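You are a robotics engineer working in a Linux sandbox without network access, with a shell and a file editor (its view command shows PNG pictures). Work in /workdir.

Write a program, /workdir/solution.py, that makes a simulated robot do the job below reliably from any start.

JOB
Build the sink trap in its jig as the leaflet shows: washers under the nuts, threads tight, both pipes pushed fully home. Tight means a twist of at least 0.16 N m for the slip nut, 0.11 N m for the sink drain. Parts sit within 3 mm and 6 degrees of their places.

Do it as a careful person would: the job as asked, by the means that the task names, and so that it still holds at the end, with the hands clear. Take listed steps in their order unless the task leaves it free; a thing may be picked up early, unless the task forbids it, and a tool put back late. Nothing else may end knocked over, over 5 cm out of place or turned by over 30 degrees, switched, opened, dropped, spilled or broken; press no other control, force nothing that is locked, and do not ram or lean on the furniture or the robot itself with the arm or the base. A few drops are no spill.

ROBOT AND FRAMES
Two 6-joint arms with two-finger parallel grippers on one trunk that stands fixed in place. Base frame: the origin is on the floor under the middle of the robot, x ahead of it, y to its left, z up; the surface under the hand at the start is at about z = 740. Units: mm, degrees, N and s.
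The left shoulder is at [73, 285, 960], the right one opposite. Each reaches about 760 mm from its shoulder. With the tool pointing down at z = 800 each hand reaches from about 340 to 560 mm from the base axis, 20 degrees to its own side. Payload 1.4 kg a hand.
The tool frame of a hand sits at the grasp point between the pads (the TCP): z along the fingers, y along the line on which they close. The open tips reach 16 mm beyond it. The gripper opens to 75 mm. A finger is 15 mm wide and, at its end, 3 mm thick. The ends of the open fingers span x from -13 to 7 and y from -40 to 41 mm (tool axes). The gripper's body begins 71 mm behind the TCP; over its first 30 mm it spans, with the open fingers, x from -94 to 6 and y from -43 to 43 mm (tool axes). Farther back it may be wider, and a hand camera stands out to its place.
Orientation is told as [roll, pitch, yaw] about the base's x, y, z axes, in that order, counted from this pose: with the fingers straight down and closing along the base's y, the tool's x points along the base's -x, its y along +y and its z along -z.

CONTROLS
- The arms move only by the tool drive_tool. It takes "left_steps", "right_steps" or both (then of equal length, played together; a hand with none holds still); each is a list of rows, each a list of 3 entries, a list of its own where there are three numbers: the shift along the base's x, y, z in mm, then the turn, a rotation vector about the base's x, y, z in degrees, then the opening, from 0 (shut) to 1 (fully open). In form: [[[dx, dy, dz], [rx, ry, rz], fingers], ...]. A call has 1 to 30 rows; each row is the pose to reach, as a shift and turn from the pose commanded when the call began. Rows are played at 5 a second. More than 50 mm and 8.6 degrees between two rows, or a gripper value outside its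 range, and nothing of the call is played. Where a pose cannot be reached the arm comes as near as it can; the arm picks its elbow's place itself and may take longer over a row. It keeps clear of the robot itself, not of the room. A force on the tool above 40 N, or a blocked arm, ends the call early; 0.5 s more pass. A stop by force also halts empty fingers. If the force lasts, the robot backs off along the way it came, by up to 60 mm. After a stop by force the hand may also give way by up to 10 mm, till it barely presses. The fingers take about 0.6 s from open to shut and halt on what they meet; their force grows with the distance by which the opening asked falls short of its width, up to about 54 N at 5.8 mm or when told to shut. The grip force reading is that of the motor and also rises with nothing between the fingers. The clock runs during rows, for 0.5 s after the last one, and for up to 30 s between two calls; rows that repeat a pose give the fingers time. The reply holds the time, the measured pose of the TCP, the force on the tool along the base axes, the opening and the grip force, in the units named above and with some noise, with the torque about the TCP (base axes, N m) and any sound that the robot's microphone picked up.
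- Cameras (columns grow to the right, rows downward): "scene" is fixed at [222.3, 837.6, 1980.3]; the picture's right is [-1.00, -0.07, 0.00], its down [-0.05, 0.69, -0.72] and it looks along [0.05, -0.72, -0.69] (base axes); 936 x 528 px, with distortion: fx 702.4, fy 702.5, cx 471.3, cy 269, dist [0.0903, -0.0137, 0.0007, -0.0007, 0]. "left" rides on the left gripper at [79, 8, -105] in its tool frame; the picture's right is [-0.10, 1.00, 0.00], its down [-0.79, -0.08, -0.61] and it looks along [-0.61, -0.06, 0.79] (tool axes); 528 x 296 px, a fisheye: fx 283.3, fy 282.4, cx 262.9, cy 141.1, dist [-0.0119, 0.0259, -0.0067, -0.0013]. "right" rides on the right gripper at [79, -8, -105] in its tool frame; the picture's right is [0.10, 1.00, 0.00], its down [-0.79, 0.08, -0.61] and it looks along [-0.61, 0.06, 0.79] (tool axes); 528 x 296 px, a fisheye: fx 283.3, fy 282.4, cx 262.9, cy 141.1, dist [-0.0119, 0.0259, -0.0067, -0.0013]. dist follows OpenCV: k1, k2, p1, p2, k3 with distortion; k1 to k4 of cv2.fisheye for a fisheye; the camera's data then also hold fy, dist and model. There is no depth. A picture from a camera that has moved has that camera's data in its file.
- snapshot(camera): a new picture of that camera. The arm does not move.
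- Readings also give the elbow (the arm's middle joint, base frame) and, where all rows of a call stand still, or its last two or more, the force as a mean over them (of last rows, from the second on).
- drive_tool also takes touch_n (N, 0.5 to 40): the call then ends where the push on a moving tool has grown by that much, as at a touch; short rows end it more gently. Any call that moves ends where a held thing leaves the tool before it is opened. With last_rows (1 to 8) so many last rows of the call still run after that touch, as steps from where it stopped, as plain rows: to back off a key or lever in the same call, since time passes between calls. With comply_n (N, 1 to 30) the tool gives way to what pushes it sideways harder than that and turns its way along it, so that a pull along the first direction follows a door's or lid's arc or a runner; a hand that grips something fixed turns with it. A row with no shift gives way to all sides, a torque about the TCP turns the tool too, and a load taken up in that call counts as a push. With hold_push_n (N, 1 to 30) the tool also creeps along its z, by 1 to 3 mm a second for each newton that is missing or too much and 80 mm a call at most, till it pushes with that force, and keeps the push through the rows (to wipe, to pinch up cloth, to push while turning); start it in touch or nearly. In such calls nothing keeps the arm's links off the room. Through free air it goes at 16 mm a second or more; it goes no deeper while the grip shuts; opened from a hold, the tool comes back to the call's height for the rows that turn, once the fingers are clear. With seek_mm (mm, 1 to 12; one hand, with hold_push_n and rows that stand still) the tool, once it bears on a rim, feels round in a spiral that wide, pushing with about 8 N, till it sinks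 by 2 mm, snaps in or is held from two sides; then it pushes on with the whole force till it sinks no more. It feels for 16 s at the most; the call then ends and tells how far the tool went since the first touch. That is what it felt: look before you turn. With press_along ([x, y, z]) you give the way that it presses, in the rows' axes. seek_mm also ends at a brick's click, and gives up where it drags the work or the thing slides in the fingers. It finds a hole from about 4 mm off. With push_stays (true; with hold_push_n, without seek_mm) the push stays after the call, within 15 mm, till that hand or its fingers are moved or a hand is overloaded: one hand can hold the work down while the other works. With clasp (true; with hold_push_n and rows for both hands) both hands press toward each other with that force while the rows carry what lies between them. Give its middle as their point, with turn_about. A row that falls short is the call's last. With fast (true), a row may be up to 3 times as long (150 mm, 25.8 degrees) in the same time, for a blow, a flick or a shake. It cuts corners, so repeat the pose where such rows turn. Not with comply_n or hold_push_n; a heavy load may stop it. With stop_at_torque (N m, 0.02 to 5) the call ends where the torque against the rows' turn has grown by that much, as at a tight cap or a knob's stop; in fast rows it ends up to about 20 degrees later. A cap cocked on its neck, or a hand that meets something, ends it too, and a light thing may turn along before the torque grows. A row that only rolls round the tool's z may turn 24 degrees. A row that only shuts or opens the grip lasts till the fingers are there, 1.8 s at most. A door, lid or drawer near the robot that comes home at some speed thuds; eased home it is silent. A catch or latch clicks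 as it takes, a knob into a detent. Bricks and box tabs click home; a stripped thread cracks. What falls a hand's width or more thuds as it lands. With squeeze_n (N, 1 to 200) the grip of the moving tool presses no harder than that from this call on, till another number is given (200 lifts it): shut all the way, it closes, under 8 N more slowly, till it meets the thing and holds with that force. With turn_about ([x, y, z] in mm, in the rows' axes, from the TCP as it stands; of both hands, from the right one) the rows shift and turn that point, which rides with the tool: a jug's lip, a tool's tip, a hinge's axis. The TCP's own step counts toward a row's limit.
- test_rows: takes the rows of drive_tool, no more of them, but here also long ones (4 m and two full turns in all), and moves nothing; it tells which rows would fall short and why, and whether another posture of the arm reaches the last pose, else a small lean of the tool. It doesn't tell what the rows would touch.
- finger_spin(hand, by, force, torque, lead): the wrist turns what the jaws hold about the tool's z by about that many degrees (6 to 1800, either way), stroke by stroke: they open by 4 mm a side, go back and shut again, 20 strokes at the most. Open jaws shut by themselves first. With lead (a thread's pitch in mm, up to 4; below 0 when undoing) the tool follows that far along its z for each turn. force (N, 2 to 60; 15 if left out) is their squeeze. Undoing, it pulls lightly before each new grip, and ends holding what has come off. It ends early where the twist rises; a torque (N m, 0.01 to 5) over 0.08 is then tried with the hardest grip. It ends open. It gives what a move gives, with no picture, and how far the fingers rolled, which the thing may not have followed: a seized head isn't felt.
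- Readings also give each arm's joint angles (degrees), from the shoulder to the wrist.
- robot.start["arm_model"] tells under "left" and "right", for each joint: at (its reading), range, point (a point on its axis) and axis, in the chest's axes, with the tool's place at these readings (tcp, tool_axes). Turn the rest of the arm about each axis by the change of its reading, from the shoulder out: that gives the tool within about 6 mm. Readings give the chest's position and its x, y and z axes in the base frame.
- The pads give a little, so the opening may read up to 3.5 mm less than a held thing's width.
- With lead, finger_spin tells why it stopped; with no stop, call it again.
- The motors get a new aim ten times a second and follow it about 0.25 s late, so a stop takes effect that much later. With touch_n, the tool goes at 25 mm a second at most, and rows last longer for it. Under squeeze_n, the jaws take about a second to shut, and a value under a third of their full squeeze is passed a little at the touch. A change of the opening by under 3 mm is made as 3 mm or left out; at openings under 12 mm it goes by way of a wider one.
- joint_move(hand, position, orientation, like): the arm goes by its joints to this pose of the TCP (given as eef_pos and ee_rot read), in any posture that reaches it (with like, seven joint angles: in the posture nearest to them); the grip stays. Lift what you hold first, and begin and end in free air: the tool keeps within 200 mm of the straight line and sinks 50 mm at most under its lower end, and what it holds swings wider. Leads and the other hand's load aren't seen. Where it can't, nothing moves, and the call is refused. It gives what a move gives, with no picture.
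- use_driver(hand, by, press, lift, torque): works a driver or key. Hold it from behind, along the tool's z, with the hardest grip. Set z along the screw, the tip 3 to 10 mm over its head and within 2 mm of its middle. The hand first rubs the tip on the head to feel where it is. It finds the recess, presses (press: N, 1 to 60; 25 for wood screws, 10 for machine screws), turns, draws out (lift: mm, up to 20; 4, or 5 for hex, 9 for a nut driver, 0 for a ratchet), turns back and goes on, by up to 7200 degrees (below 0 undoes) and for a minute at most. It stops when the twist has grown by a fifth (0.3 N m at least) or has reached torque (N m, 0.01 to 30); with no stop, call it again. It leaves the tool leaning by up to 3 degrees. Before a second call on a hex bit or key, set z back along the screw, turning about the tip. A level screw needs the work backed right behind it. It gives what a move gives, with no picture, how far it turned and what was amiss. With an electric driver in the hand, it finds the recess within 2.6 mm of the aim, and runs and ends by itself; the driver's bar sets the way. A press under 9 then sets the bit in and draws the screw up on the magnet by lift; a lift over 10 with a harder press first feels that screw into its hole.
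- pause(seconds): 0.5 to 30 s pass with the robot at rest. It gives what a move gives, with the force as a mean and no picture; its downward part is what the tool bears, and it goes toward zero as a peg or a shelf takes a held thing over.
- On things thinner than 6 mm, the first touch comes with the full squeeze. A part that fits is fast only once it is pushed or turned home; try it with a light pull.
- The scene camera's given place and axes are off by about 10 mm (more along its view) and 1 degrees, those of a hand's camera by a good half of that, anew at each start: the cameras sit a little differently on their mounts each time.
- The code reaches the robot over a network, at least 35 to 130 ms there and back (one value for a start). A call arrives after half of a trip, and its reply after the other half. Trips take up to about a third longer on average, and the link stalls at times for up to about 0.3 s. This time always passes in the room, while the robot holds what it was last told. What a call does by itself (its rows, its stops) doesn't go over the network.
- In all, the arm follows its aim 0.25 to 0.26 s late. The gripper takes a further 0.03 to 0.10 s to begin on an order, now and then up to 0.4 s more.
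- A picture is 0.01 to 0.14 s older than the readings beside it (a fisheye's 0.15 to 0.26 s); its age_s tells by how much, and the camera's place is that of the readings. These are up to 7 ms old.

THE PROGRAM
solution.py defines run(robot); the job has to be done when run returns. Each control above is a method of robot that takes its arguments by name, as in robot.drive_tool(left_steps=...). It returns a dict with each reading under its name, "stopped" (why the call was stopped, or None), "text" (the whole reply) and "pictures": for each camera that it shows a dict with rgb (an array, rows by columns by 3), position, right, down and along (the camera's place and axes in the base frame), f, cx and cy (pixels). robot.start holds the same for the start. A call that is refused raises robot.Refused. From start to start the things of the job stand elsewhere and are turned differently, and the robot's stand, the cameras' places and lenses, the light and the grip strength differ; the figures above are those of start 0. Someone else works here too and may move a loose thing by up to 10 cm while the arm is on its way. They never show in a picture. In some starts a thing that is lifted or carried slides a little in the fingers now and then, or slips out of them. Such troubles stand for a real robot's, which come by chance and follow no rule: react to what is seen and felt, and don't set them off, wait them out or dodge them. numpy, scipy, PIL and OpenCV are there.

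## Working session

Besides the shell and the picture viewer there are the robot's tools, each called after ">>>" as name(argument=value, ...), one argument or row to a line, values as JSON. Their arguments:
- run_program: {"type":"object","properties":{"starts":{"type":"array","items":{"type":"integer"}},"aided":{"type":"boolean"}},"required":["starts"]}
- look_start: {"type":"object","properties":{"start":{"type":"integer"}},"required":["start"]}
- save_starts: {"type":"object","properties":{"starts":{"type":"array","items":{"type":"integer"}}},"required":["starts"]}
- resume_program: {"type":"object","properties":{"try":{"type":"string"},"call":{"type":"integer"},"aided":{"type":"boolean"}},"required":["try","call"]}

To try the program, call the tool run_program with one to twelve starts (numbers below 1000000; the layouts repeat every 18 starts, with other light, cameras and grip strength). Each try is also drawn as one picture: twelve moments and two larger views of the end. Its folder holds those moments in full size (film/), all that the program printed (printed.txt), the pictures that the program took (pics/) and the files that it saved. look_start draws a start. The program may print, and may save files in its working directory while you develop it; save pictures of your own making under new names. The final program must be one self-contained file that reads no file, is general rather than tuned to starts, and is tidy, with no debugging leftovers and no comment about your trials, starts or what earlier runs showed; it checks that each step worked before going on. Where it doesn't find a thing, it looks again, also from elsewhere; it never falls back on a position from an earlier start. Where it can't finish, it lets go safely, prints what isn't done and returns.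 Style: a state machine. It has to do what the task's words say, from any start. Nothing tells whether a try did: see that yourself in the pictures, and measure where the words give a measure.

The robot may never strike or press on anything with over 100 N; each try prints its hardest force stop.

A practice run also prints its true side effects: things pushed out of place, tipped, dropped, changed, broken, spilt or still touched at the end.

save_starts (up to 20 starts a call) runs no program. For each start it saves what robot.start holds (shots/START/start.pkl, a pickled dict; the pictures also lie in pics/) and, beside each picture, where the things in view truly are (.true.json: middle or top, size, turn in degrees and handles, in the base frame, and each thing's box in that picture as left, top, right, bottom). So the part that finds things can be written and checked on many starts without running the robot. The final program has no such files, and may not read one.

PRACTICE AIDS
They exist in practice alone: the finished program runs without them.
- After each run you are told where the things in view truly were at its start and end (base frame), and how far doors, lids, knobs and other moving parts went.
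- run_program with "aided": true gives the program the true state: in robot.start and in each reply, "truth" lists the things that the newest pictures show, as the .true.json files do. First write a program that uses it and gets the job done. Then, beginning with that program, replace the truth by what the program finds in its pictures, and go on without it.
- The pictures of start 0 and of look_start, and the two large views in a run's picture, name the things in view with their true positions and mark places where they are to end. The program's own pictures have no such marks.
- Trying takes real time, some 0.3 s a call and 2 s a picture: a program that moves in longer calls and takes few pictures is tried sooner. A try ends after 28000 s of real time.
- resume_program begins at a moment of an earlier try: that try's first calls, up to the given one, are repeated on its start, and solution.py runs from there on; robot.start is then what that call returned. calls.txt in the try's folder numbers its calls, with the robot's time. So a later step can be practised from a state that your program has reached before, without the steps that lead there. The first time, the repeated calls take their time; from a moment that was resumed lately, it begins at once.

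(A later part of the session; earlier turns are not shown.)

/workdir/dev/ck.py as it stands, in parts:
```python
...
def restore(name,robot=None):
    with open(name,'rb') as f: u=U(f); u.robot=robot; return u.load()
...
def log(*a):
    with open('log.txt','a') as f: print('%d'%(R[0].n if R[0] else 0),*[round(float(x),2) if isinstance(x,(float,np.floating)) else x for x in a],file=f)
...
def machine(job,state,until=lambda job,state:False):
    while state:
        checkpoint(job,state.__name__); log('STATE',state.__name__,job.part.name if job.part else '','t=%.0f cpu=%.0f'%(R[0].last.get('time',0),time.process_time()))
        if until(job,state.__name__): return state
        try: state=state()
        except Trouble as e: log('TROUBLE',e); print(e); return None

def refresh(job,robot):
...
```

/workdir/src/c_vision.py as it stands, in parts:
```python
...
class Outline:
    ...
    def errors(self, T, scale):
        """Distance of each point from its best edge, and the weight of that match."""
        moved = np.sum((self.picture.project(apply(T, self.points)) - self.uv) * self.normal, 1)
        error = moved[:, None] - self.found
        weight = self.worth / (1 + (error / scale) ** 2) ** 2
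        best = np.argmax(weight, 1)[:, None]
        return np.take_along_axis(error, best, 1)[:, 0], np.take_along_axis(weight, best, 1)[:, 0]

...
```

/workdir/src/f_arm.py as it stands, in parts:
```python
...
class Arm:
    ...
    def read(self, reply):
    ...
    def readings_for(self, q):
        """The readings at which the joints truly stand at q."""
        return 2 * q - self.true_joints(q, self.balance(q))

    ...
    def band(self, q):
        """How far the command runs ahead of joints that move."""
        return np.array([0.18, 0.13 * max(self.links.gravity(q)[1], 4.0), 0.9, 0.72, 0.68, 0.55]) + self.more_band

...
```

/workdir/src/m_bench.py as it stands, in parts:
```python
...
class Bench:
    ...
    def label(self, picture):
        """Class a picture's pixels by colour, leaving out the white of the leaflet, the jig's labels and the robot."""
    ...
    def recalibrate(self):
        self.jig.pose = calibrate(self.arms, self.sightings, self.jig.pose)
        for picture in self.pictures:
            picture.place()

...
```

>>> run_program(
  starts=[2,7,3,4],
)

```text
start 2: the program crashed; ended at 55 s after 33 calls; force stops 0; side effects: none; picture: runs/028_start2/film.png
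truly, at the start (base frame, mm): trap bend middle [585.0, 273.0, 760.0], turned -93.0 degrees; slip washer middle [383.0, -86.0, 767.0], turned -103.0 degrees; slip washer middle [367.0, -154.0, 767.0], turned -103.0 degrees; wall flange middle [596.0, 476.0, 748.0], turned -172.0 degrees; tailpiece gasket middle [351.0, -222.0, 767.0], turned -103.0 degrees; drain strainer middle [622.0, 54.0, 757.0], turned 138.0 degrees; slip nut middle [485.0, 388.0, 750.0], turned -85.0 degrees; slip nut middle [417.0, 575.0, 750.0], turned -92.0 degrees; chrome tailpiece middle [421.0, -256.0, 770.0], turned 168.0 degrees; wall arm middle [493.0, -395.0, 756.0], turned -5.0 degrees; sink drain middle [724.0, 393.0, 759.0], turned 127.0 degrees; peg board middle [400.0, -167.0, 757.0], turned -103.0 degrees
truly, at the end (base frame, mm): trap bend middle [585.0, 273.0, 760.0], turned -93.0 degrees; slip washer middle [383.0, -86.0, 767.0], turned -103.0 degrees; slip washer middle [367.0, -154.0, 767.0], turned -103.0 degrees; wall flange middle [596.0, 476.0, 748.0], turned -172.0 degrees; tailpiece gasket middle [351.0, -222.0, 767.0], turned -103.0 degrees; drain strainer middle [622.0, 54.0, 757.0], turned 138.0 degrees; slip nut middle [485.0, 388.0, 750.0], turned -85.0 degrees; slip nut middle [417.0, 575.0, 750.0], turned -92.0 degrees; chrome tailpiece middle [421.0, -256.0, 770.0], turned 168.0 degrees; wall arm middle [493.0, -395.0, 756.0], turned -5.0 degrees; sink drain middle [724.0, 393.0, 759.0], turned 127.0 degrees; peg board middle [400.0, -167.0, 757.0], turned -103.0 degrees
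Traceback (most recent call last):
  File "solution.py", line 21, in run
    machine(job,state)
    ~~~~~~~^^^^^^^^^^^
  File "/workdir/dev/ck.py", line 50, in machine
    try: state=state()
               ~~~~~^^
  File "/workdir/src/r_job.py", line 17, in survey
    bench.find_jig()
    ~~~~~~~~~~~~~~^^
  File "/workdir/src/m_bench.py", line 174, in find_jig
    self.label(picture)
    ~~~~~~~~~~^^^^^^^^^
  File "/workdir/src/m_bench.py", line 110, in label
    balls = moved_balls(into, arm_balls(other, other.true_joints(picture.other_q), hand_balls(other.side, FULL_OPENING)))
                                               ~~~~~~~~~~~~~~~~~^^^^^^^^^^^^^^^^^
  File "/workdir/src/f_arm.py", line 52, in true_joints
    return q + self.drift + arm_bends(self.errors, self.links.gravity(q), lead)
                            ~~~~~~~~~^^^^^^^^^^^^^^^^^^^^^^^^^^^^^^^^^^^^^^^^^^
  File "/workdir/src/e_kin.py", line 83, in arm_bends
    return errors[:6] + give * torque - play * np.clip(lead / [0.25, 1.2, 0.8, 0.7, 0.7, 0.5], -1, 1)
                                                       ~~~~~^~~~~~~~~~~~~~~~~~~~~~~~~~~~~~~~~
TypeError: unsupported operand type(s) for /: 'float' and 'list'

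start 7: the program crashed; ended at 56 s after 33 calls; force stops 0; side effects: none; picture: runs/028_start7/film.png
truly, at the start (base frame, mm): trap bend middle [442.0, 244.0, 760.0], turned -107.0 degrees; slip washer middle [464.0, -101.0, 767.0], turned -91.0 degrees; slip washer middle [463.0, -171.0, 767.0], turned -91.0 degrees; wall flange middle [434.0, 539.0, 748.0], turned 73.0 degrees; tailpiece gasket middle [462.0, -241.0, 767.0], turned -91.0 degrees; drain strainer middle [585.0, -36.0, 762.0], turned 41.0 degrees; slip nut middle [418.0, 102.0, 750.0], turned 33.0 degrees; slip nut middle [612.0, 270.0, 750.0], turned 45.0 degrees; chrome tailpiece middle [658.0, -102.0, 756.0], turned 16.0 degrees; wall arm middle [552.0, -378.0, 756.0], turned -7.0 degrees; sink drain middle [703.0, 486.0, 759.0], turned 118.0 degrees; peg board middle [498.0, -177.0, 757.0], turned -91.0 degrees
truly, at the end (base frame, mm): trap bend middle [442.0, 244.0, 760.0], turned -107.0 degrees; slip washer middle [464.0, -101.0, 767.0], turned -91.0 degrees; slip washer middle [463.0, -171.0, 767.0], turned -91.0 degrees; wall flange middle [434.0, 539.0, 748.0], turned 73.0 degrees; tailpiece gasket middle [462.0, -241.0, 767.0], turned -91.0 degrees; slip nut middle [418.0, 102.0, 750.0], turned 33.0 degrees; slip nut middle [612.0, 270.0, 750.0], turned 45.0 degrees; chrome tailpiece middle [658.0, -102.0, 756.0], turned 16.0 degrees; wall arm middle [552.0, -378.0, 756.0], turned -7.0 degrees; sink drain middle [703.0, 486.0, 759.0], turned 118.0 degrees; peg board middle [498.0, -177.0, 757.0], turned -91.0 degrees
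Traceback (most recent call last):
  File "solution.py", line 21, in run
    machine(job,state)
    ~~~~~~~^^^^^^^^^^^
  File "/workdir/dev/ck.py", line 50, in machine
    try: state=state()
               ~~~~~^^
  File "/workdir/src/r_job.py", line 17, in survey
    bench.find_jig()
    ~~~~~~~~~~~~~~^^
  File "/workdir/src/m_bench.py", line 174, in find_jig
    self.label(picture)
    ~~~~~~~~~~^^^^^^^^^
  File "/workdir/src/m_bench.py", line 110, in label
    balls = moved_balls(into, arm_balls(other, other.true_joints(picture.other_q), hand_balls(other.side, FULL_OPENING)))
                                               ~~~~~~~~~~~~~~~~~^^^^^^^^^^^^^^^^^
  File "/workdir/src/f_arm.py", line 52, in true_joints
    return q + self.drift + arm_bends(self.errors, self.links.gravity(q), lead)
                            ~~~~~~~~~^^^^^^^^^^^^^^^^^^^^^^^^^^^^^^^^^^^^^^^^^^
  File "/workdir/src/e_kin.py", line 83, in arm_bends
    return errors[:6] + give * torque - play * np.clip(lead / [0.25, 1.2, 0.8, 0.7, 0.7, 0.5], -1, 1)
                                                       ~~~~~^~~~~~~~~~~~~~~~~~~~~~~~~~~~~~~~~
TypeError: unsupported operand type(s) for /: 'float' and 'list'

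start 3: the program crashed; ended at 58 s after 33 calls; force stops 0; side effects: none; picture: runs/028_start3/film.png
truly, at the start (base frame, mm): trap bend middle [462.0, 214.0, 760.0], turned -86.0 degrees; slip washer middle [400.0, -109.0, 767.0], turned -110.0 degrees; slip washer middle [375.0, -175.0, 767.0], turned -110.0 degrees; wall flange middle [515.0, 473.0, 748.0], turned 51.0 degrees; tailpiece gasket middle [351.0, -241.0, 767.0], turned -110.0 degrees; drain strainer middle [650.0, -163.0, 757.0], turned -48.0 degrees; slip nut middle [326.0, 272.0, 750.0], turned 149.0 degrees; slip nut middle [370.0, 443.0, 750.0], turned 153.0 degrees; chrome tailpiece middle [613.0, -283.0, 756.0], turned 68.0 degrees; wall arm middle [467.0, -449.0, 756.0], turned -23.0 degrees; sink drain middle [591.0, 356.0, 759.0], turned -114.0 degrees; peg board middle [407.0, -192.0, 757.0], turned -110.0 degrees
truly, at the end (base frame, mm): trap bend middle [462.0, 214.0, 760.0], turned -86.0 degrees; slip washer middle [400.0, -109.0, 767.0], turned -110.0 degrees; slip washer middle [375.0, -175.0, 767.0], turned -110.0 degrees; wall flange middle [515.0, 473.0, 748.0], turned 51.0 degrees; tailpiece gasket middle [351.0, -241.0, 767.0], turned -110.0 degrees; drain strainer middle [650.0, -163.0, 757.0], turned -48.0 degrees; slip nut middle [326.0, 272.0, 750.0], turned 149.0 degrees; slip nut middle [370.0, 443.0, 750.0], turned 153.0 degrees; chrome tailpiece middle [613.0, -283.0, 756.0], turned 68.0 degrees; wall arm middle [467.0, -449.0, 756.0], turned -23.0 degrees; sink drain middle [591.0, 356.0, 759.0], turned -114.0 degrees; peg board middle [407.0, -192.0, 757.0], turned -110.0 degrees
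Traceback (most recent call last):
  File "solution.py", line 21, in run
    machine(job,state)
    ~~~~~~~^^^^^^^^^^^
  File "/workdir/dev/ck.py", line 50, in machine
    try: state=state()
               ~~~~~^^
  File "/workdir/src/r_job.py", line 17, in survey
    bench.find_jig()
    ~~~~~~~~~~~~~~^^
  File "/workdir/src/m_bench.py", line 174, in find_jig
    self.label(picture)
    ~~~~~~~~~~^^^^^^^^^
  File "/workdir/src/m_bench.py", line 110, in label
    balls = moved_balls(into, arm_balls(other, other.true_joints(picture.other_q), hand_balls(other.side, FULL_OPENING)))
                                               ~~~~~~~~~~~~~~~~~^^^^^^^^^^^^^^^^^
  File "/workdir/src/f_arm.py", line 52, in true_joints
    return q + self.drift + arm_bends(self.errors, self.links.gravity(q), lead)
                            ~~~~~~~~~^^^^^^^^^^^^^^^^^^^^^^^^^^^^^^^^^^^^^^^^^^
  File "/workdir/src/e_kin.py", line 83, in arm_bends
    return errors[:6] + give * torque - play * np.clip(lead / [0.25, 1.2, 0.8, 0.7, 0.7, 0.5], -1, 1)
                                                       ~~~~~^~~~~~~~~~~~~~~~~~~~~~~~~~~~~~~~~
TypeError: unsupported operand type(s) for /: 'float' and 'list'

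start 4: the program crashed; ended at 55 s after 33 calls; force stops 0; side effects: none; picture: runs/028_start4/film.png
truly, at the start (base frame, mm): trap bend middle [439.0, 243.0, 760.0], turned -82.0 degrees; slip washer middle [448.0, -98.0, 767.0], turned -98.0 degrees; slip washer middle [438.0, -167.0, 767.0], turned -98.0 degrees; wall flange middle [410.0, 603.0, 748.0], turned 153.0 degrees; tailpiece gasket middle [428.0, -236.0, 767.0], turned -98.0 degrees; drain strainer middle [606.0, -209.0, 757.0], turned 178.0 degrees; slip nut middle [515.0, 454.0, 750.0], turned -87.0 degrees; slip nut middle [533.0, 554.0, 750.0], turned 168.0 degrees; chrome tailpiece middle [640.0, 131.0, 756.0], turned 165.0 degrees; wall arm middle [462.0, -400.0, 756.0], turned 20.0 degrees; sink drain middle [606.0, 433.0, 759.0], turned -42.0 degrees; peg board middle [472.0, -177.0, 757.0], turned -98.0 degrees
truly, at the end (base frame, mm): trap bend middle [439.0, 243.0, 760.0], turned -82.0 degrees; slip washer middle [448.0, -98.0, 767.0], turned -98.0 degrees; slip washer middle [438.0, -167.0, 767.0], turned -98.0 degrees; wall flange middle [410.0, 603.0, 748.0], turned 153.0 degrees; tailpiece gasket middle [428.0, -236.0, 767.0], turned -98.0 degrees; drain strainer middle [606.0, -209.0, 757.0], turned 178.0 degrees; slip nut middle [515.0, 454.0, 750.0], turned -87.0 degrees; slip nut middle [533.0, 554.0, 750.0], turned 168.0 degrees; chrome tailpiece middle [640.0, 131.0, 756.0], turned 165.0 degrees; wall arm middle [462.0, -400.0, 756.0], turned 20.0 degrees; sink drain middle [606.0, 433.0, 759.0], turned -42.0 degrees; peg board middle [472.0, -177.0, 757.0], turned -98.0 degrees
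Traceback (most recent call last):
  File "solution.py", line 21, in run
    machine(job,state)
    ~~~~~~~^^^^^^^^^^^
  File "/workdir/dev/ck.py", line 50, in machine
    try: state=state()
               ~~~~~^^
  File "/workdir/src/r_job.py", line 17, in survey
    bench.find_jig()
    ~~~~~~~~~~~~~~^^
  File "/workdir/src/m_bench.py", line 174, in find_jig
    self.label(picture)
    ~~~~~~~~~~^^^^^^^^^
  File "/workdir/src/m_bench.py", line 110, in label
    balls = moved_balls(into, arm_balls(other, other.true_joints(picture.other_q), hand_balls(other.side, FULL_OPENING)))
                                               ~~~~~~~~~~~~~~~~~^^^^^^^^^^^^^^^^^
  File "/workdir/src/f_arm.py", line 52, in true_joints
    return q + self.drift + arm_bends(self.errors, self.links.gravity(q), lead)
                            ~~~~~~~~~^^^^^^^^^^^^^^^^^^^^^^^^^^^^^^^^^^^^^^^^^^
  File "/workdir/src/e_kin.py", line 83, in arm_bends
    return errors[:6] + give * torque - play * np.clip(lead / [0.25, 1.2, 0.8, 0.7, 0.7, 0.5], -1, 1)
                                                       ~~~~~^~~~~~~~~~~~~~~~~~~~~~~~~~~~~~~~~
TypeError: unsupported operand type(s) for /: 'float' and 'list'
```

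```bash
cd /workdir; for d in runs/028*; do echo $d; grep -v "STATE" $d/log.txt | sed 's/drift \[[^]]*\]//' | awk '/PLAN slip washer/{f=1} f||/PLAN|TROUBLE|STOP|push|reached/' | cut -c1-170; done | head -150
```

```text
runs/028_start2
runs/028_start3
runs/028_start4
runs/028_start7
```

```bash
cd /workdir; sed -i 's|np.clip(lead / \[0.25, 1.2, 0.8, 0.7, 0.7, 0.5\], -1, 1)|np.clip(np.divide(lead, [0.25, 1.2, 0.8, 0.7, 0.7, 0.5]), -1, 1)|' src/e_kin.py
python - <<'E'
p='dev/ck.py'; s=open(p).read()
s=s.replace("""        except Trouble as e: log('TROUBLE',e); print(e); return None
""","""        except Trouble as e: log('TROUBLE',e); return None
        except Exception: log('CRASH',traceback.format_exc(-3)); return None
""")
open(p,'w').write(s)
E
cd dev; python - <<'E'
from ck import *
job,st=restore(glob.glob('../runs/018_start2/ck_68*')[0],0.5)
b=job.bench
for a in b.arms: a.bias=np.zeros(6); a.more_band=np.zeros(6)
for o in b.pictures+b.sightings: o.lead=o.lean*b.arms[0].band(o.q)
b.recalibrate(); b.label(b.pictures[0]); print(b.arms[0].errors.reshape(3,6),b.arms[0].readings_for(HOME))
E
```

```text
[[ 0.36  0.1  -0.16 -1.42  1.68  1.58]
 [ 0.    0.01  0.02  0.14 -0.13  0.02]
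 [ 0.05 -0.    0.    0.   -0.04  0.01]] [ -0.36 -11.74  97.14  71.06  88.32  -1.58]
```

>>> run_program(
  starts=[2,7,3],
)

```text
start 2: the program ran to its end; ended at 431 s after 231 calls; force stops 0; side effects: none; picture: runs/029_start2/film.png
truly, at the start (base frame, mm): trap bend middle [585.0, 273.0, 760.0], turned -93.0 degrees; slip washer middle [383.0, -86.0, 767.0], turned -103.0 degrees; slip washer middle [367.0, -154.0, 767.0], turned -103.0 degrees; wall flange middle [596.0, 476.0, 748.0], turned -172.0 degrees; tailpiece gasket middle [351.0, -222.0, 767.0], turned -103.0 degrees; drain strainer middle [622.0, 54.0, 757.0], turned 138.0 degrees; slip nut middle [485.0, 388.0, 750.0], turned -85.0 degrees; slip nut middle [417.0, 575.0, 750.0], turned -92.0 degrees; chrome tailpiece middle [421.0, -256.0, 770.0], turned 168.0 degrees; wall arm middle [493.0, -395.0, 756.0], turned -5.0 degrees; sink drain middle [724.0, 393.0, 759.0], turned 127.0 degrees; peg board middle [400.0, -167.0, 757.0], turned -103.0 degrees
truly, at the end (base frame, mm): trap bend middle [510.0, 75.0, 817.0], turned -90.0 degrees; slip washer middle [508.0, 118.0, 881.0], turned -77.0 degrees; slip washer middle [367.0, -154.0, 767.0], turned -103.0 degrees; wall flange middle [596.0, 476.0, 748.0], turned -172.0 degrees; tailpiece gasket middle [351.0, -222.0, 767.0], turned -103.0 degrees; drain strainer middle [622.0, 54.0, 757.0], turned 138.0 degrees; slip nut middle [485.0, 388.0, 750.0], turned -85.0 degrees; slip nut middle [417.0, 575.0, 750.0], turned -92.0 degrees; chrome tailpiece middle [421.0, -256.0, 770.0], turned -51.0 degrees; wall arm middle [493.0, -395.0, 756.0], turned -5.0 degrees; sink drain middle [724.0, 393.0, 759.0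], turned 127.0 degrees; trap leaflet middle [807.0, -9.0, 873.0], turned -92.0 degrees; peg board middle [400.0, -167.0, 757.0], turned -103.0 degrees

start 7: the program ran to its end; ended at 508 s after 266 calls; force stops 0; side effects: none; picture: runs/029_start7/film.png
truly, at the start (base frame, mm): trap bend middle [442.0, 244.0, 760.0], turned -107.0 degrees; slip washer middle [464.0, -101.0, 767.0], turned -91.0 degrees; slip washer middle [463.0, -171.0, 767.0], turned -91.0 degrees; wall flange middle [434.0, 539.0, 748.0], turned 73.0 degrees; tailpiece gasket middle [462.0, -241.0, 767.0], turned -91.0 degrees; drain strainer middle [585.0, -36.0, 762.0], turned 41.0 degrees; slip nut middle [418.0, 102.0, 750.0], turned 33.0 degrees; slip nut middle [612.0, 270.0, 750.0], turned 45.0 degrees; chrome tailpiece middle [658.0, -102.0, 756.0], turned 16.0 degrees; wall arm middle [552.0, -378.0, 756.0], turned -7.0 degrees; sink drain middle [703.0, 486.0, 759.0], turned 118.0 degrees; peg board middle [498.0, -177.0, 757.0], turned -91.0 degrees
truly, at the end (base frame, mm): trap bend middle [510.0, 75.0, 817.0], turned -90.0 degrees; slip washer middle [464.0, -101.0, 767.0], turned -91.0 degrees; slip washer middle [512.0, 115.0, 883.0], turned -56.0 degrees; wall flange middle [434.0, 539.0, 748.0], turned 73.0 degrees; tailpiece gasket middle [462.0, -241.0, 767.0], turned -91.0 degrees; drain strainer middle [585.0, -36.0, 762.0], turned 41.0 degrees; slip nut middle [418.0, 102.0, 750.0], turned 33.0 degrees; slip nut middle [612.0, 270.0, 750.0], turned 45.0 degrees; chrome tailpiece middle [658.0, -102.0, 756.0], turned 16.0 degrees; wall arm middle [552.0, -378.0, 756.0], turned -7.0 degrees; sink drain middle [703.0, 486.0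, 759.0], turned 118.0 degrees; peg board middle [498.0, -177.0, 757.0], turned -91.0 degrees; trap leaflet middle [825.0, 26.0, 873.0], turned -88.0 degrees

start 3: the program ran to its end; ended at 501 s after 260 calls; force stops 0; side effects: none; picture: runs/029_start3/film.png
truly, at the start (base frame, mm): trap bend middle [462.0, 214.0, 760.0], turned -86.0 degrees; slip washer middle [400.0, -109.0, 767.0], turned -110.0 degrees; slip washer middle [375.0, -175.0, 767.0], turned -110.0 degrees; wall flange middle [515.0, 473.0, 748.0], turned 51.0 degrees; tailpiece gasket middle [351.0, -241.0, 767.0], turned -110.0 degrees; drain strainer middle [650.0, -163.0, 757.0], turned -48.0 degrees; slip nut middle [326.0, 272.0, 750.0], turned 149.0 degrees; slip nut middle [370.0, 443.0, 750.0], turned 153.0 degrees; chrome tailpiece middle [613.0, -283.0, 756.0], turned 68.0 degrees; wall arm middle [467.0, -449.0, 756.0], turned -23.0 degrees; sink drain middle [591.0, 356.0, 759.0], turned -114.0 degrees; peg board middle [407.0, -192.0, 757.0], turned -110.0 degrees
truly, at the end (base frame, mm): trap bend middle [510.0, 25.0, 817.0], turned -90.0 degrees; slip washer middle [400.0, -109.0, 767.0], turned -110.0 degrees; slip washer middle [508.0, 67.0, 882.0], turned -81.0 degrees; wall flange middle [515.0, 473.0, 748.0], turned 51.0 degrees; tailpiece gasket middle [351.0, -241.0, 767.0], turned -110.0 degrees; drain strainer middle [650.0, -163.0, 757.0], turned -48.0 degrees; slip nut middle [326.0, 272.0, 750.0], turned 149.0 degrees; slip nut middle [370.0, 443.0, 750.0], turned 153.0 degrees; chrome tailpiece middle [613.0, -283.0, 756.0], turned 68.0 degrees; wall arm middle [467.0, -449.0, 756.0], turned -23.0 degrees; sink drain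 middle [591.0, 356.0, 759.0], turned -114.0 degrees; trap leaflet middle [768.0, 150.0, 873.0], turned -90.0 degrees; peg board middle [407.0, -192.0, 757.0], turned -110.0 degrees
```

```bash
cd /workdir; for d in runs/029*; do echo $d; grep -v "STATE" $d/log.txt | sed 's/drift \[[^]]*\]//' | awk '/PLAN slip washer/{f=1} f||/PLAN|TROUBLE|STOP|push|reached|CRASH/' | cut -c1-150; done | head -150
```

```text
runs/029_start2
108 PLAN trap bend pick l z116 t12 j3=70 o22 | pass>r z97 | place r z97 t30 j3=58 o22
121   reached 0.73 [ 1.3 -0.  -0.8  0.2  0.   0.1]
124 PLAN trap bend pass>r z97 | place r z97 t30 j3=58 o22
142   reached 0.9 [ 1.7 -0.9 -0.6 -0.3  0.3 -0.3]
148 PLAN trap bend place r z97 t30 j3=58 o22
165    push 1.0 5 depth -2.4 side 2.4 tilt 0.6 F [ 2.  1. 10.] w 42.0
166    push 1.0 10 depth -4.2 side 3.6 tilt 0.9 F [-3. -1. 11.] w 42.0
172 PLAN slip washer pick l z15 t22 j3=77 o22 | place l z15 t22 j3=70 o22
178   spotted slip washer 0.75 [-2.2  0.5  1.3 -0.5 -0.  -0. ]
180   gauge l washer 0.80/167  tgt [-0.1 -0.3  0.1  0.   0.2 -0. ]
182   gauge l washer 0.78/178  tgt [ 0.1 -0.2 -0.  -0.1 -0.   0. ]
185   gauge l washer 0.78/190  tgt [ 1.   0.4 -0.1  0.1 -0.1 -0. ]
186   reached 0.8 [-0.6 -0.1  0.4  0.7  0.5  0.2]
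187   closed 37.0 38 4.2
189   gauge l washer 0.62/155  hold [ 0.   0.   0.9  0.1  0.  -0.1]
189 PLAN slip washer place l z15 t23 j3=72 o22
192   gauge l jig 0.91/215 bend 0.83/383 washer 0.59/155  tgt [ 0.2  0.8  0.5 -0.4  0.1  0.2] hold [-0.4 -0.   0.7  0.  -0.3 -0. ]
192    look depth -20.7 side 5.3 tilt 1.4 F [ 0. -2.  2.] w 37.0
196   gauge l jig 0.88/278 bend 0.83/413 washer 0.61/157  tgt [-0.2  0.2  0.2  0.   0.  -0. ] hold [-0.1  0.  -0.  -0.   0.4 -0. ]
196    look depth -12.1 side 1.0 tilt 0.9 F [ 2. -1.  2.] w 37.0
205   gauge l jig 0.91/337 bend 0.82/385 washer 0.62/157  tgt [-0.2  0.2  0.2  0.1  0.1 -0.1] hold [ 0.1  0.  -0.3 -0.   0.2 -0. ]
205    look depth -5.4 side 0.9 tilt 1.6 F [-1.  1. -1.] w 37.0
212   gauge l jig 0.89/328 bend 0.83/397 washer 0.64/156  tgt [-0.1  0.1  0.2  0.1 -0.   0. ] hold [ 0.1  0.  -0.2  0.   0.1 -0. ]
212    look depth -5.6 side 0.5 tilt 1.6 F [-1.  1. -0.] w 37.0
213    push 0.0 0 depth 2.9 side 1.3 tilt 0.6 F [ 6. -2.  1.] w 37.0
214   gauge l jig 0.90/365 bend 0.69/379 washer 0.52/120  tgt [ 0.   0.1  0.1 -0.2 -0.1 -0.1] hold [-0.3 -0.  -0.2 -0.   0.6  0. ]
214    look depth 2.6 side 1.0 tilt 1.4 F [ 6. -2.  1.] w 37.0
215    push 1.0 0 depth 2.8 side 1.0 tilt 0.5 F [ 5. -2.  1.] w 37.0
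216   gauge l jig 0.89/346 bend 0.72/384 washer 0.54/119  tgt [-0.   0.1  0.1 -0.3 -0.1 -0. ] hold [-0.  -0.   0.1 -0.   1.4  0. ]
216    look depth 2.7 side 0.9 tilt 2.2 F [ 5. -2.  1.] w 37.0
217    push 2.0 0 depth 2.9 side 1.1 tilt 0.5 F [ 6. -1. -0.] w 37.0
218   gauge l jig 0.89/322 bend 0.72/385 washer 0.55/119  tgt [-0.1  0.   0.  -0.2 -0.1  0. ] hold [-0.1 -0.   0.  -0.   0.6  0. ]
218    look depth 2.5 side 1.2 tilt 1.2 F [ 6. -1. -0.] w 37.0
219    push 2.0 2 depth 2.4 side 0.4 tilt 0.5 F [ 3. -1.  1.] w 37.0
220   gauge l jig 0.89/321 bend 0.69/377 washer 0.55/119  tgt [-0.1 -0.  -0.  -0.  -0.2 -0.2] hold [-0.  -0.  -0.  -0.   0.2  0. ]
220    look depth 2.7 side 0.4 tilt 0.8 F [ 3. -1.  1.] w 37.0
221    push 3.0 3 depth 2.0 side 1.1 tilt 0.4 F [ 4. -1.  7.] w 37.0
222   gauge l jig 0.90/317 bend 0.69/380 washer 0.55/119  tgt [-0.1  0.  -0.  -0.2 -0.2  0. ] hold [-0.   0.   0.  -0.   0.1  0. ]
222    look depth 2.6 side 0.4 tilt 0.9 F [ 4. -1.  7.] w 37.0
223    push 4.0 5 depth 2.1 side 1.4 tilt 0.2 F [0. 0. 8.] w 37.0
224   gauge l jig 0.89/312 bend 0.70/383 washer 0.55/119  tgt [-0.1  0.1 -0.  -0.2 -0.1  0. ] hold [-0.  -0.  -0.  -0.   0.1  0. ]
224    look depth 2.7 side 0.8 tilt 0.6 F [0. 0. 8.] w 37.0
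225    push 5.0 8 depth 2.0 side 2.0 tilt 0.2 F [ 2. -1. 12.] w 37.0
226   gauge l jig 0.90/310 bend 0.75/385 washer 0.55/119  tgt [-0.2  0.  -0.  -0.1 -0.1  0.1] hold [-0.  0. -0. -0. -0.  0.]
226    look depth 2.5 side 1.2 tilt 0.5 F [ 2. -1. 12.] w 37.0
228   gauge l jig 0.36/340 bend 0.41/391 washer 0.56/117  tgt [ 0.   0.1  0.  -0.   0.1 -0.2] hold [ 0.  0.  0. -0.  0.  0.]
228    look depth 4.9 side 0.7 tilt 0.7 F [-2.  1.  1.] w 37.0
231   gauge l jig 0.87/221 bend 0.73/337 washer 0.76/120  tgt [ 0.4 -0.5  1.3 -1.  -0.3  0. ]
231 [ 0.2  0.4 -3.7 -0.6 -0.4 -0. ]
231 [[ 0.39  0.13 -0.26 -1.38  1.65  1.67]
 [-0.    0.01  0.02  0.19 -0.09  0.  ]
 [ 0.02 -0.    0.   -0.   -0.03  0.  ]] [ 0.   -0.21 -0.15 -0.07  0.11 -0.05] [ 0.1  -0.21 -0.33  0.03 -0.17 -0.04] [[-0.19  0.11  0.   -0.17 -0.13 -0
 [ 0.    0.29  0.   -0.24 -0.16 -0.26]]
231 [[-0.33  0.57 -0.6  -1.11 -0.01  0.24]
 [ 0.   -0.    0.02  0.38 -0.37  0.05]
 [ 0.05 -0.01  0.    0.04 -0.03  0.02]] [ 0.08 -0.17 -0.11 -0.01  0.16  0.05] [ 0.15  0.06 -0.03 -0.04 -0.06  0.01] [[-0.24  0.01 -0.28 -0.28  0.12 -0
 [-0.4   0.02  0.   -0.18 -0.39 -0.28]]
runs/029_start3
116 PLAN trap bend pick l z79 t2 j3=84 o22 | pass>r z97 | place r z97 t30 j3=75 o22
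130   reached 0.62 [-0.6 -0.5 -0.8 -0.2 -0.1  0.1]
133 PLAN trap bend pass>r z97 | place r z97 t30 j3=75 o22
159   reached 1.34 [ 1.8  2.7  0.1 -0.1  0.1 -0.9]
164 PLAN trap bend place r z100 t30 j3=77 o22
196    push 1.0 5 depth -1.9 side 1.1 tilt 0.6 F [0. 1. 4.] w 42.1
197    push 1.0 10 depth -3.2 side 3.3 tilt 1.0 F [ 0.  2. 12.] w 42.1
203 PLAN slip washer pick l z15 t30 j3=64 o22 | place l z15 t30 j3=80 o22
209   spotted slip washer 0.77 [-0.2  0.3  1.6 -0.5  0.3  0. ]
211   gauge l washer 0.77/170  tgt [ 0.   0.2  0.1  0.1  0.1 -0. ]
213   gauge l washer 0.75/181  tgt [-0.3 -0.6 -0.1 -0.2 -0.1  0. ]
220   gauge l washer 0.75/193  tgt [-0.2 -0.5  0.   0.  -0.  -0. ]
220   reached 0.66 [-0.5 -0.4  0.2 -0.4  0.  -0.3]
221   closed 37.1 38 6.9
223   gauge l washer 0.61/152  hold [-0.1  0.2  0.5  0.1 -0.2 -0.1]
223 PLAN slip washer place l z15 t30 j3=79 o22
226   gauge l jig 0.88/226 bend 0.88/375 washer 0.69/153  tgt [ 0.3  0.9  0.  -0.3  0.3 -0. ] hold [-0.1 -0.   0.2  0.1 -0.  -0. ]
226    look depth -16.5 side 4.2 tilt 0.4 F [-5.  2. -1.] w 37.1
233   gauge l jig 0.91/252 bend 0.90/408 washer 0.68/155  tgt [-0.1  0.2  0.1  0.   0.   0. ] hold [-0.1 -0.   0.1 -0.  -0.   0. ]
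233    look depth -9.6 side 0.4 tilt 0.0 F [-1.  1. -1.] w 37.1
239   gauge l jig 0.89/275 bend 0.91/409 washer 0.68/155  tgt [-0.1  0.1  0.1  0.1  0.   0. ] hold [ 0.1  0.  -0.1 -0.   0.1 -0. ]
239    look depth -5.4 side 0.7 tilt 0.5 F [-1.  0.  1.] w 37.1
241   gauge l jig 0.89/271 bend 0.90/406 washer 0.66/155  tgt [-0.1  0.1  0.1  0.   0.   0. ] hold [ 0.   0.  -0.1 -0.   0.1  0. ]
241    look depth -5.5 side 0.1 tilt 0.6 F [-1.  0. -0.] w 37.1
242    push 0.0 0 depth -0.3 side 0.2 tilt 0.3 F [ 3. -3.  0.] w 37.1
243   gauge l jig 0.93/310 bend 0.82/376 washer 0.61/136  tgt [-0.2 -0.  -0.  -0.1 -0.2 -0.1] hold [ 0.1  0.  -0.1 -0.1  0.1  0. ]
243    look depth -0.4 side 0.6 tilt 0.6 F [ 3. -3.  0.] w 37.1
244    push 1.0 0 depth 1.7 side 0.9 tilt 0.3 F [ 4. -1.  0.] w 37.1
245   gauge l jig 0.93/315 bend 0.90/374 washer 0.59/116  tgt [-0.   0.1  0.1 -0.2 -0.   0.2] hold [ 0.1  0.  -0.1 -0.   0.   0. ]
245    look depth 1.4 side 0.9 tilt 0.6 F [ 4. -1.  0.] w 37.1
246    push 2.0 0 depth 1.5 side 1.2 tilt 0.4 F [ 3. -2.  2.] w 37.1
247   gauge l jig 0.92/315 bend 0.90/376 washer 0.59/117  tgt [-0.1 -0.   0.  -0.1 -0.1  0.1] hold [ 0.1  0.  -0.1 -0.   0.   0. ]
247    look depth 1.2 side 0.9 tilt 0.6 F [ 3. -2.  2.] w 37.1
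248    push 2.0 2 depth 0.8 side 2.0 tilt 0.3 F [ 3. -2.  4.] w 37.1
249   gauge l jig 0.91/305 bend 0.90/375 washer 0.58/116  tgt [ 0.  -0.1  0.1  0.1  0.1 -0. ] hold [ 0.1  0.  -0.1 -0.   0.1  0. ]
249    look depth 1.5 side 1.1 tilt 0.1 F [ 3. -2.  4.] w 37.1
250    push 3.0 3 depth 1.2 side 1.2 tilt 0.1 F [ 0. -0.  5.] w 37.1
251   gauge l jig 0.92/307 bend 0.91/374 washer 0.59/116  tgt [-0.   0.   0.  -0.1  0.   0. ] hold [ 0.1  0.  -0.1 -0.   0.1  0. ]
251    look depth 1.5 side 0.9 tilt 0.1 F [ 0. -0.  5.] w 37.1
252    push 4.0 5 depth 1.8 side 0.7 tilt 0.1 F [ 1. -1. 10.] w 37.1
253   gauge l jig 0.91/317 bend 0.86/373 washer 0.59/116  tgt [-0.1  0.1 -0.  -0.1 -0.1 -0.1] hold [ 0.   0.  -0.1 -0.   0.   0. ]
253    look depth 1.7 side 0.3 tilt 0.4 F [ 1. -1. 10.] w 37.1
254    push 5.0 8 depth 1.5 side 1.3 tilt 0.1 F [ 2. -0. 13.] w 37.1
255   gauge l jig 0.92/318 bend 0.84/373 washer 0.57/116  tgt [-0.2  0.1 -0.1 -0.1 -0.2 -0. ] hold [ 0.1  0.  -0.1 -0.   0.   0. ]
255    look depth 1.7 side 0.7 tilt 0.5 F [ 2. -0. 13.] w 37.1
257   gauge l jig 0.92/318 bend 0.82/373 washer 0.57/116  tgt [-0.1  0.   0.  -0.1 -0.1  0.1] hold [ 0.1  0.  -0.1 -0.  -0.   0. ]
257    look depth 1.3 side 0.6 tilt 0.6 F [1. 0. 1.] w 37.1
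260   gauge l jig 0.88/215 bend 0.84/329 washer 0.79/125  tgt [-0.2  0.9 -0.3 -1.4 -0.5 -0. ]
260 [-1.2 -0.2 -1.6 -0.3 -0.9  0. ]
260 [[-0.31  0.11  0.19  0.64  0.59  1.23]
 [ 0.   -0.   -0.01  0.06 -0.29 -0.01]
 [ 0.07 -0.   -0.   -0.    0.   -0.03]] [ 0.06 -0.18 -0.03 -0.04  0.03 -0.06] [ 0.14  0.   -0.13  0.1  -0.02  0.01] [[-0.02  0.16  0.    0.36 -0.29 -0
 [ 0.   -0.29 -0.08 -0.29 -0.57 -0.09]]
260 [[-0.88  0.39 -0.14  1.06 -1.4   4.17]
 [ 0.    0.   -0.02  0.32 -0.1   0.03]
 [ 0.09  0.   -0.    0.01 -0.02  0.04]] [-0.06 -0.43  0.14 -0.09 -0.    0.01] [ 0.11  0.02 -0.29 -0.24 -0.16  0.02] [[-0.31 -0.17  0.09  0.45 -0.39 -0
 [ 0.06  0.27  0.   -0.1  -0.15 -0.19]]
runs/029_start7
123 PLAN trap bend pick l z79 t2 j3=90 o22 | pass>r z97 | place r z97 t30 j3=65 o22
137   reached 0.52 [-0.9 -0.5 -0.4  0.2  0.2 -0.2]
140 PLAN trap bend pass>r z97 | place r z97 t30 j3=65 o22
159   reached 0.88 [ 0.9  1.  -0.4 -0.8  0.7 -0.7]
164 PLAN trap bend place r z97 t30 j3=67 o22
205    push 1.0 5 depth 1.5 side 3.5 tilt 1.0 F [0. 1. 9.] w 42.2
206    push 1.0 10 depth 1.2 side 3.5 tilt 0.6 F [ 2.  1. 13.] w 42.2
212 PLAN slip washer pick l z15 t37 j3=57 o22 | place l z15 t36 j3=97 o22
219   spotted slip washer 0.76 [-2.7 -0.1  1.  -0.8  1.   0.1]
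221   gauge l washer 0.79/171  tgt [ 0.4  0.6 -0.   0.1 -0.  -0. ]
223   gauge l washer 0.85/181  tgt [ 0.8  0.2  0.   0.3 -0.1 -0. ]
230   gauge l washer 0.86/189  tgt [-0.2 -0.1 -0.   0.1 -0.1 -0. ]
234   reached 0.73 [-0.1  0.3 -0.   0.3  1.2 -0.2]
235   closed 37.2 38 6.6
237   gauge l washer 0.86/154  hold [ 1.   0.  -0.1  0.3  0.  -0.2]
237 PLAN slip washer place l z16 t37 j3=98 o22
240   gauge l jig 0.82/143 bend 0.88/386 washer 0.84/151  tgt [ 1.   1.9 -0.2  1.2  0.3  0.5] hold [ 0.4 -0.  -0.3  0.  -0.2  0. ]
240    look depth -15.6 side 4.3 tilt 1.7 F [ 4. -3.  0.] w 37.0
243   gauge l jig 0.86/175 bend 0.86/385 washer 0.80/151  tgt [ 0.   0.5 -0.   0.2 -0.1  0. ] hold [ 0.1 -0.  -0.1  0.   0.2 -0. ]
243    look depth -11.2 side 0.5 tilt 0.4 F [-1.  0. -1.] w 37.0
247   gauge l jig 0.85/203 bend 0.85/409 washer 0.76/151  tgt [-0.1  0.2  0.   0.1 -0.1  0. ] hold [ 0.   0.  -0.   0.   0.1 -0. ]
247    look depth -5.7 side 0.3 tilt 0.5 F [-0.  1. -1.] w 37.0
248    push 0.0 0 depth -2.5 side 0.7 tilt 0.2 F [ 2. -0.  0.] w 37.0
249   gauge l jig 0.83/212 bend 0.85/406 washer 0.62/150  tgt [-0.1  0.2  0.1  0.  -0.   0. ] hold [ 0.1 -0.  -0.1  0.   0.  -0. ]
249    look depth -2.6 side 0.6 tilt 0.2 F [ 2. -0.  0.] w 37.0
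250    push 1.0 0 depth -1.7 side 0.2 tilt 0.0 F [ 2. -1.  2.] w 37.0
251   gauge l jig 0.84/214 bend 0.88/410 washer 0.65/135  tgt [-0.1  0.1  0.   0.  -0.1  0. ] hold [-0.1  0.   0.1 -0.   0.1  0. ]
251    look depth -1.5 side 0.2 tilt 0.1 F [ 2. -1.  2.] w 37.0
252    push 2.0 0 depth -0.9 side 1.0 tilt 0.1 F [ 2. -1.  2.] w 37.0
253   gauge l jig 0.84/214 bend 0.86/406 washer 0.66/128  tgt [-0.1  0.   0.   0.1 -0.1  0. ] hold [-0.   0.   0.  -0.   0.1  0. ]
253    look depth -1.0 side 0.5 tilt 0.2 F [ 2. -1.  2.] w 37.0
254    push 2.0 2 depth 1.3 side 1.5 tilt 0.3 F [ 1. -1.  3.] w 37.0
255   gauge l jig 0.78/231 bend 0.77/397 washer 0.60/114  tgt [-0.3 -0.  -0.1 -0.1 -0.3 -0. ] hold [ 0.  -0.   0.1 -0.  -0.6  0. ]
```

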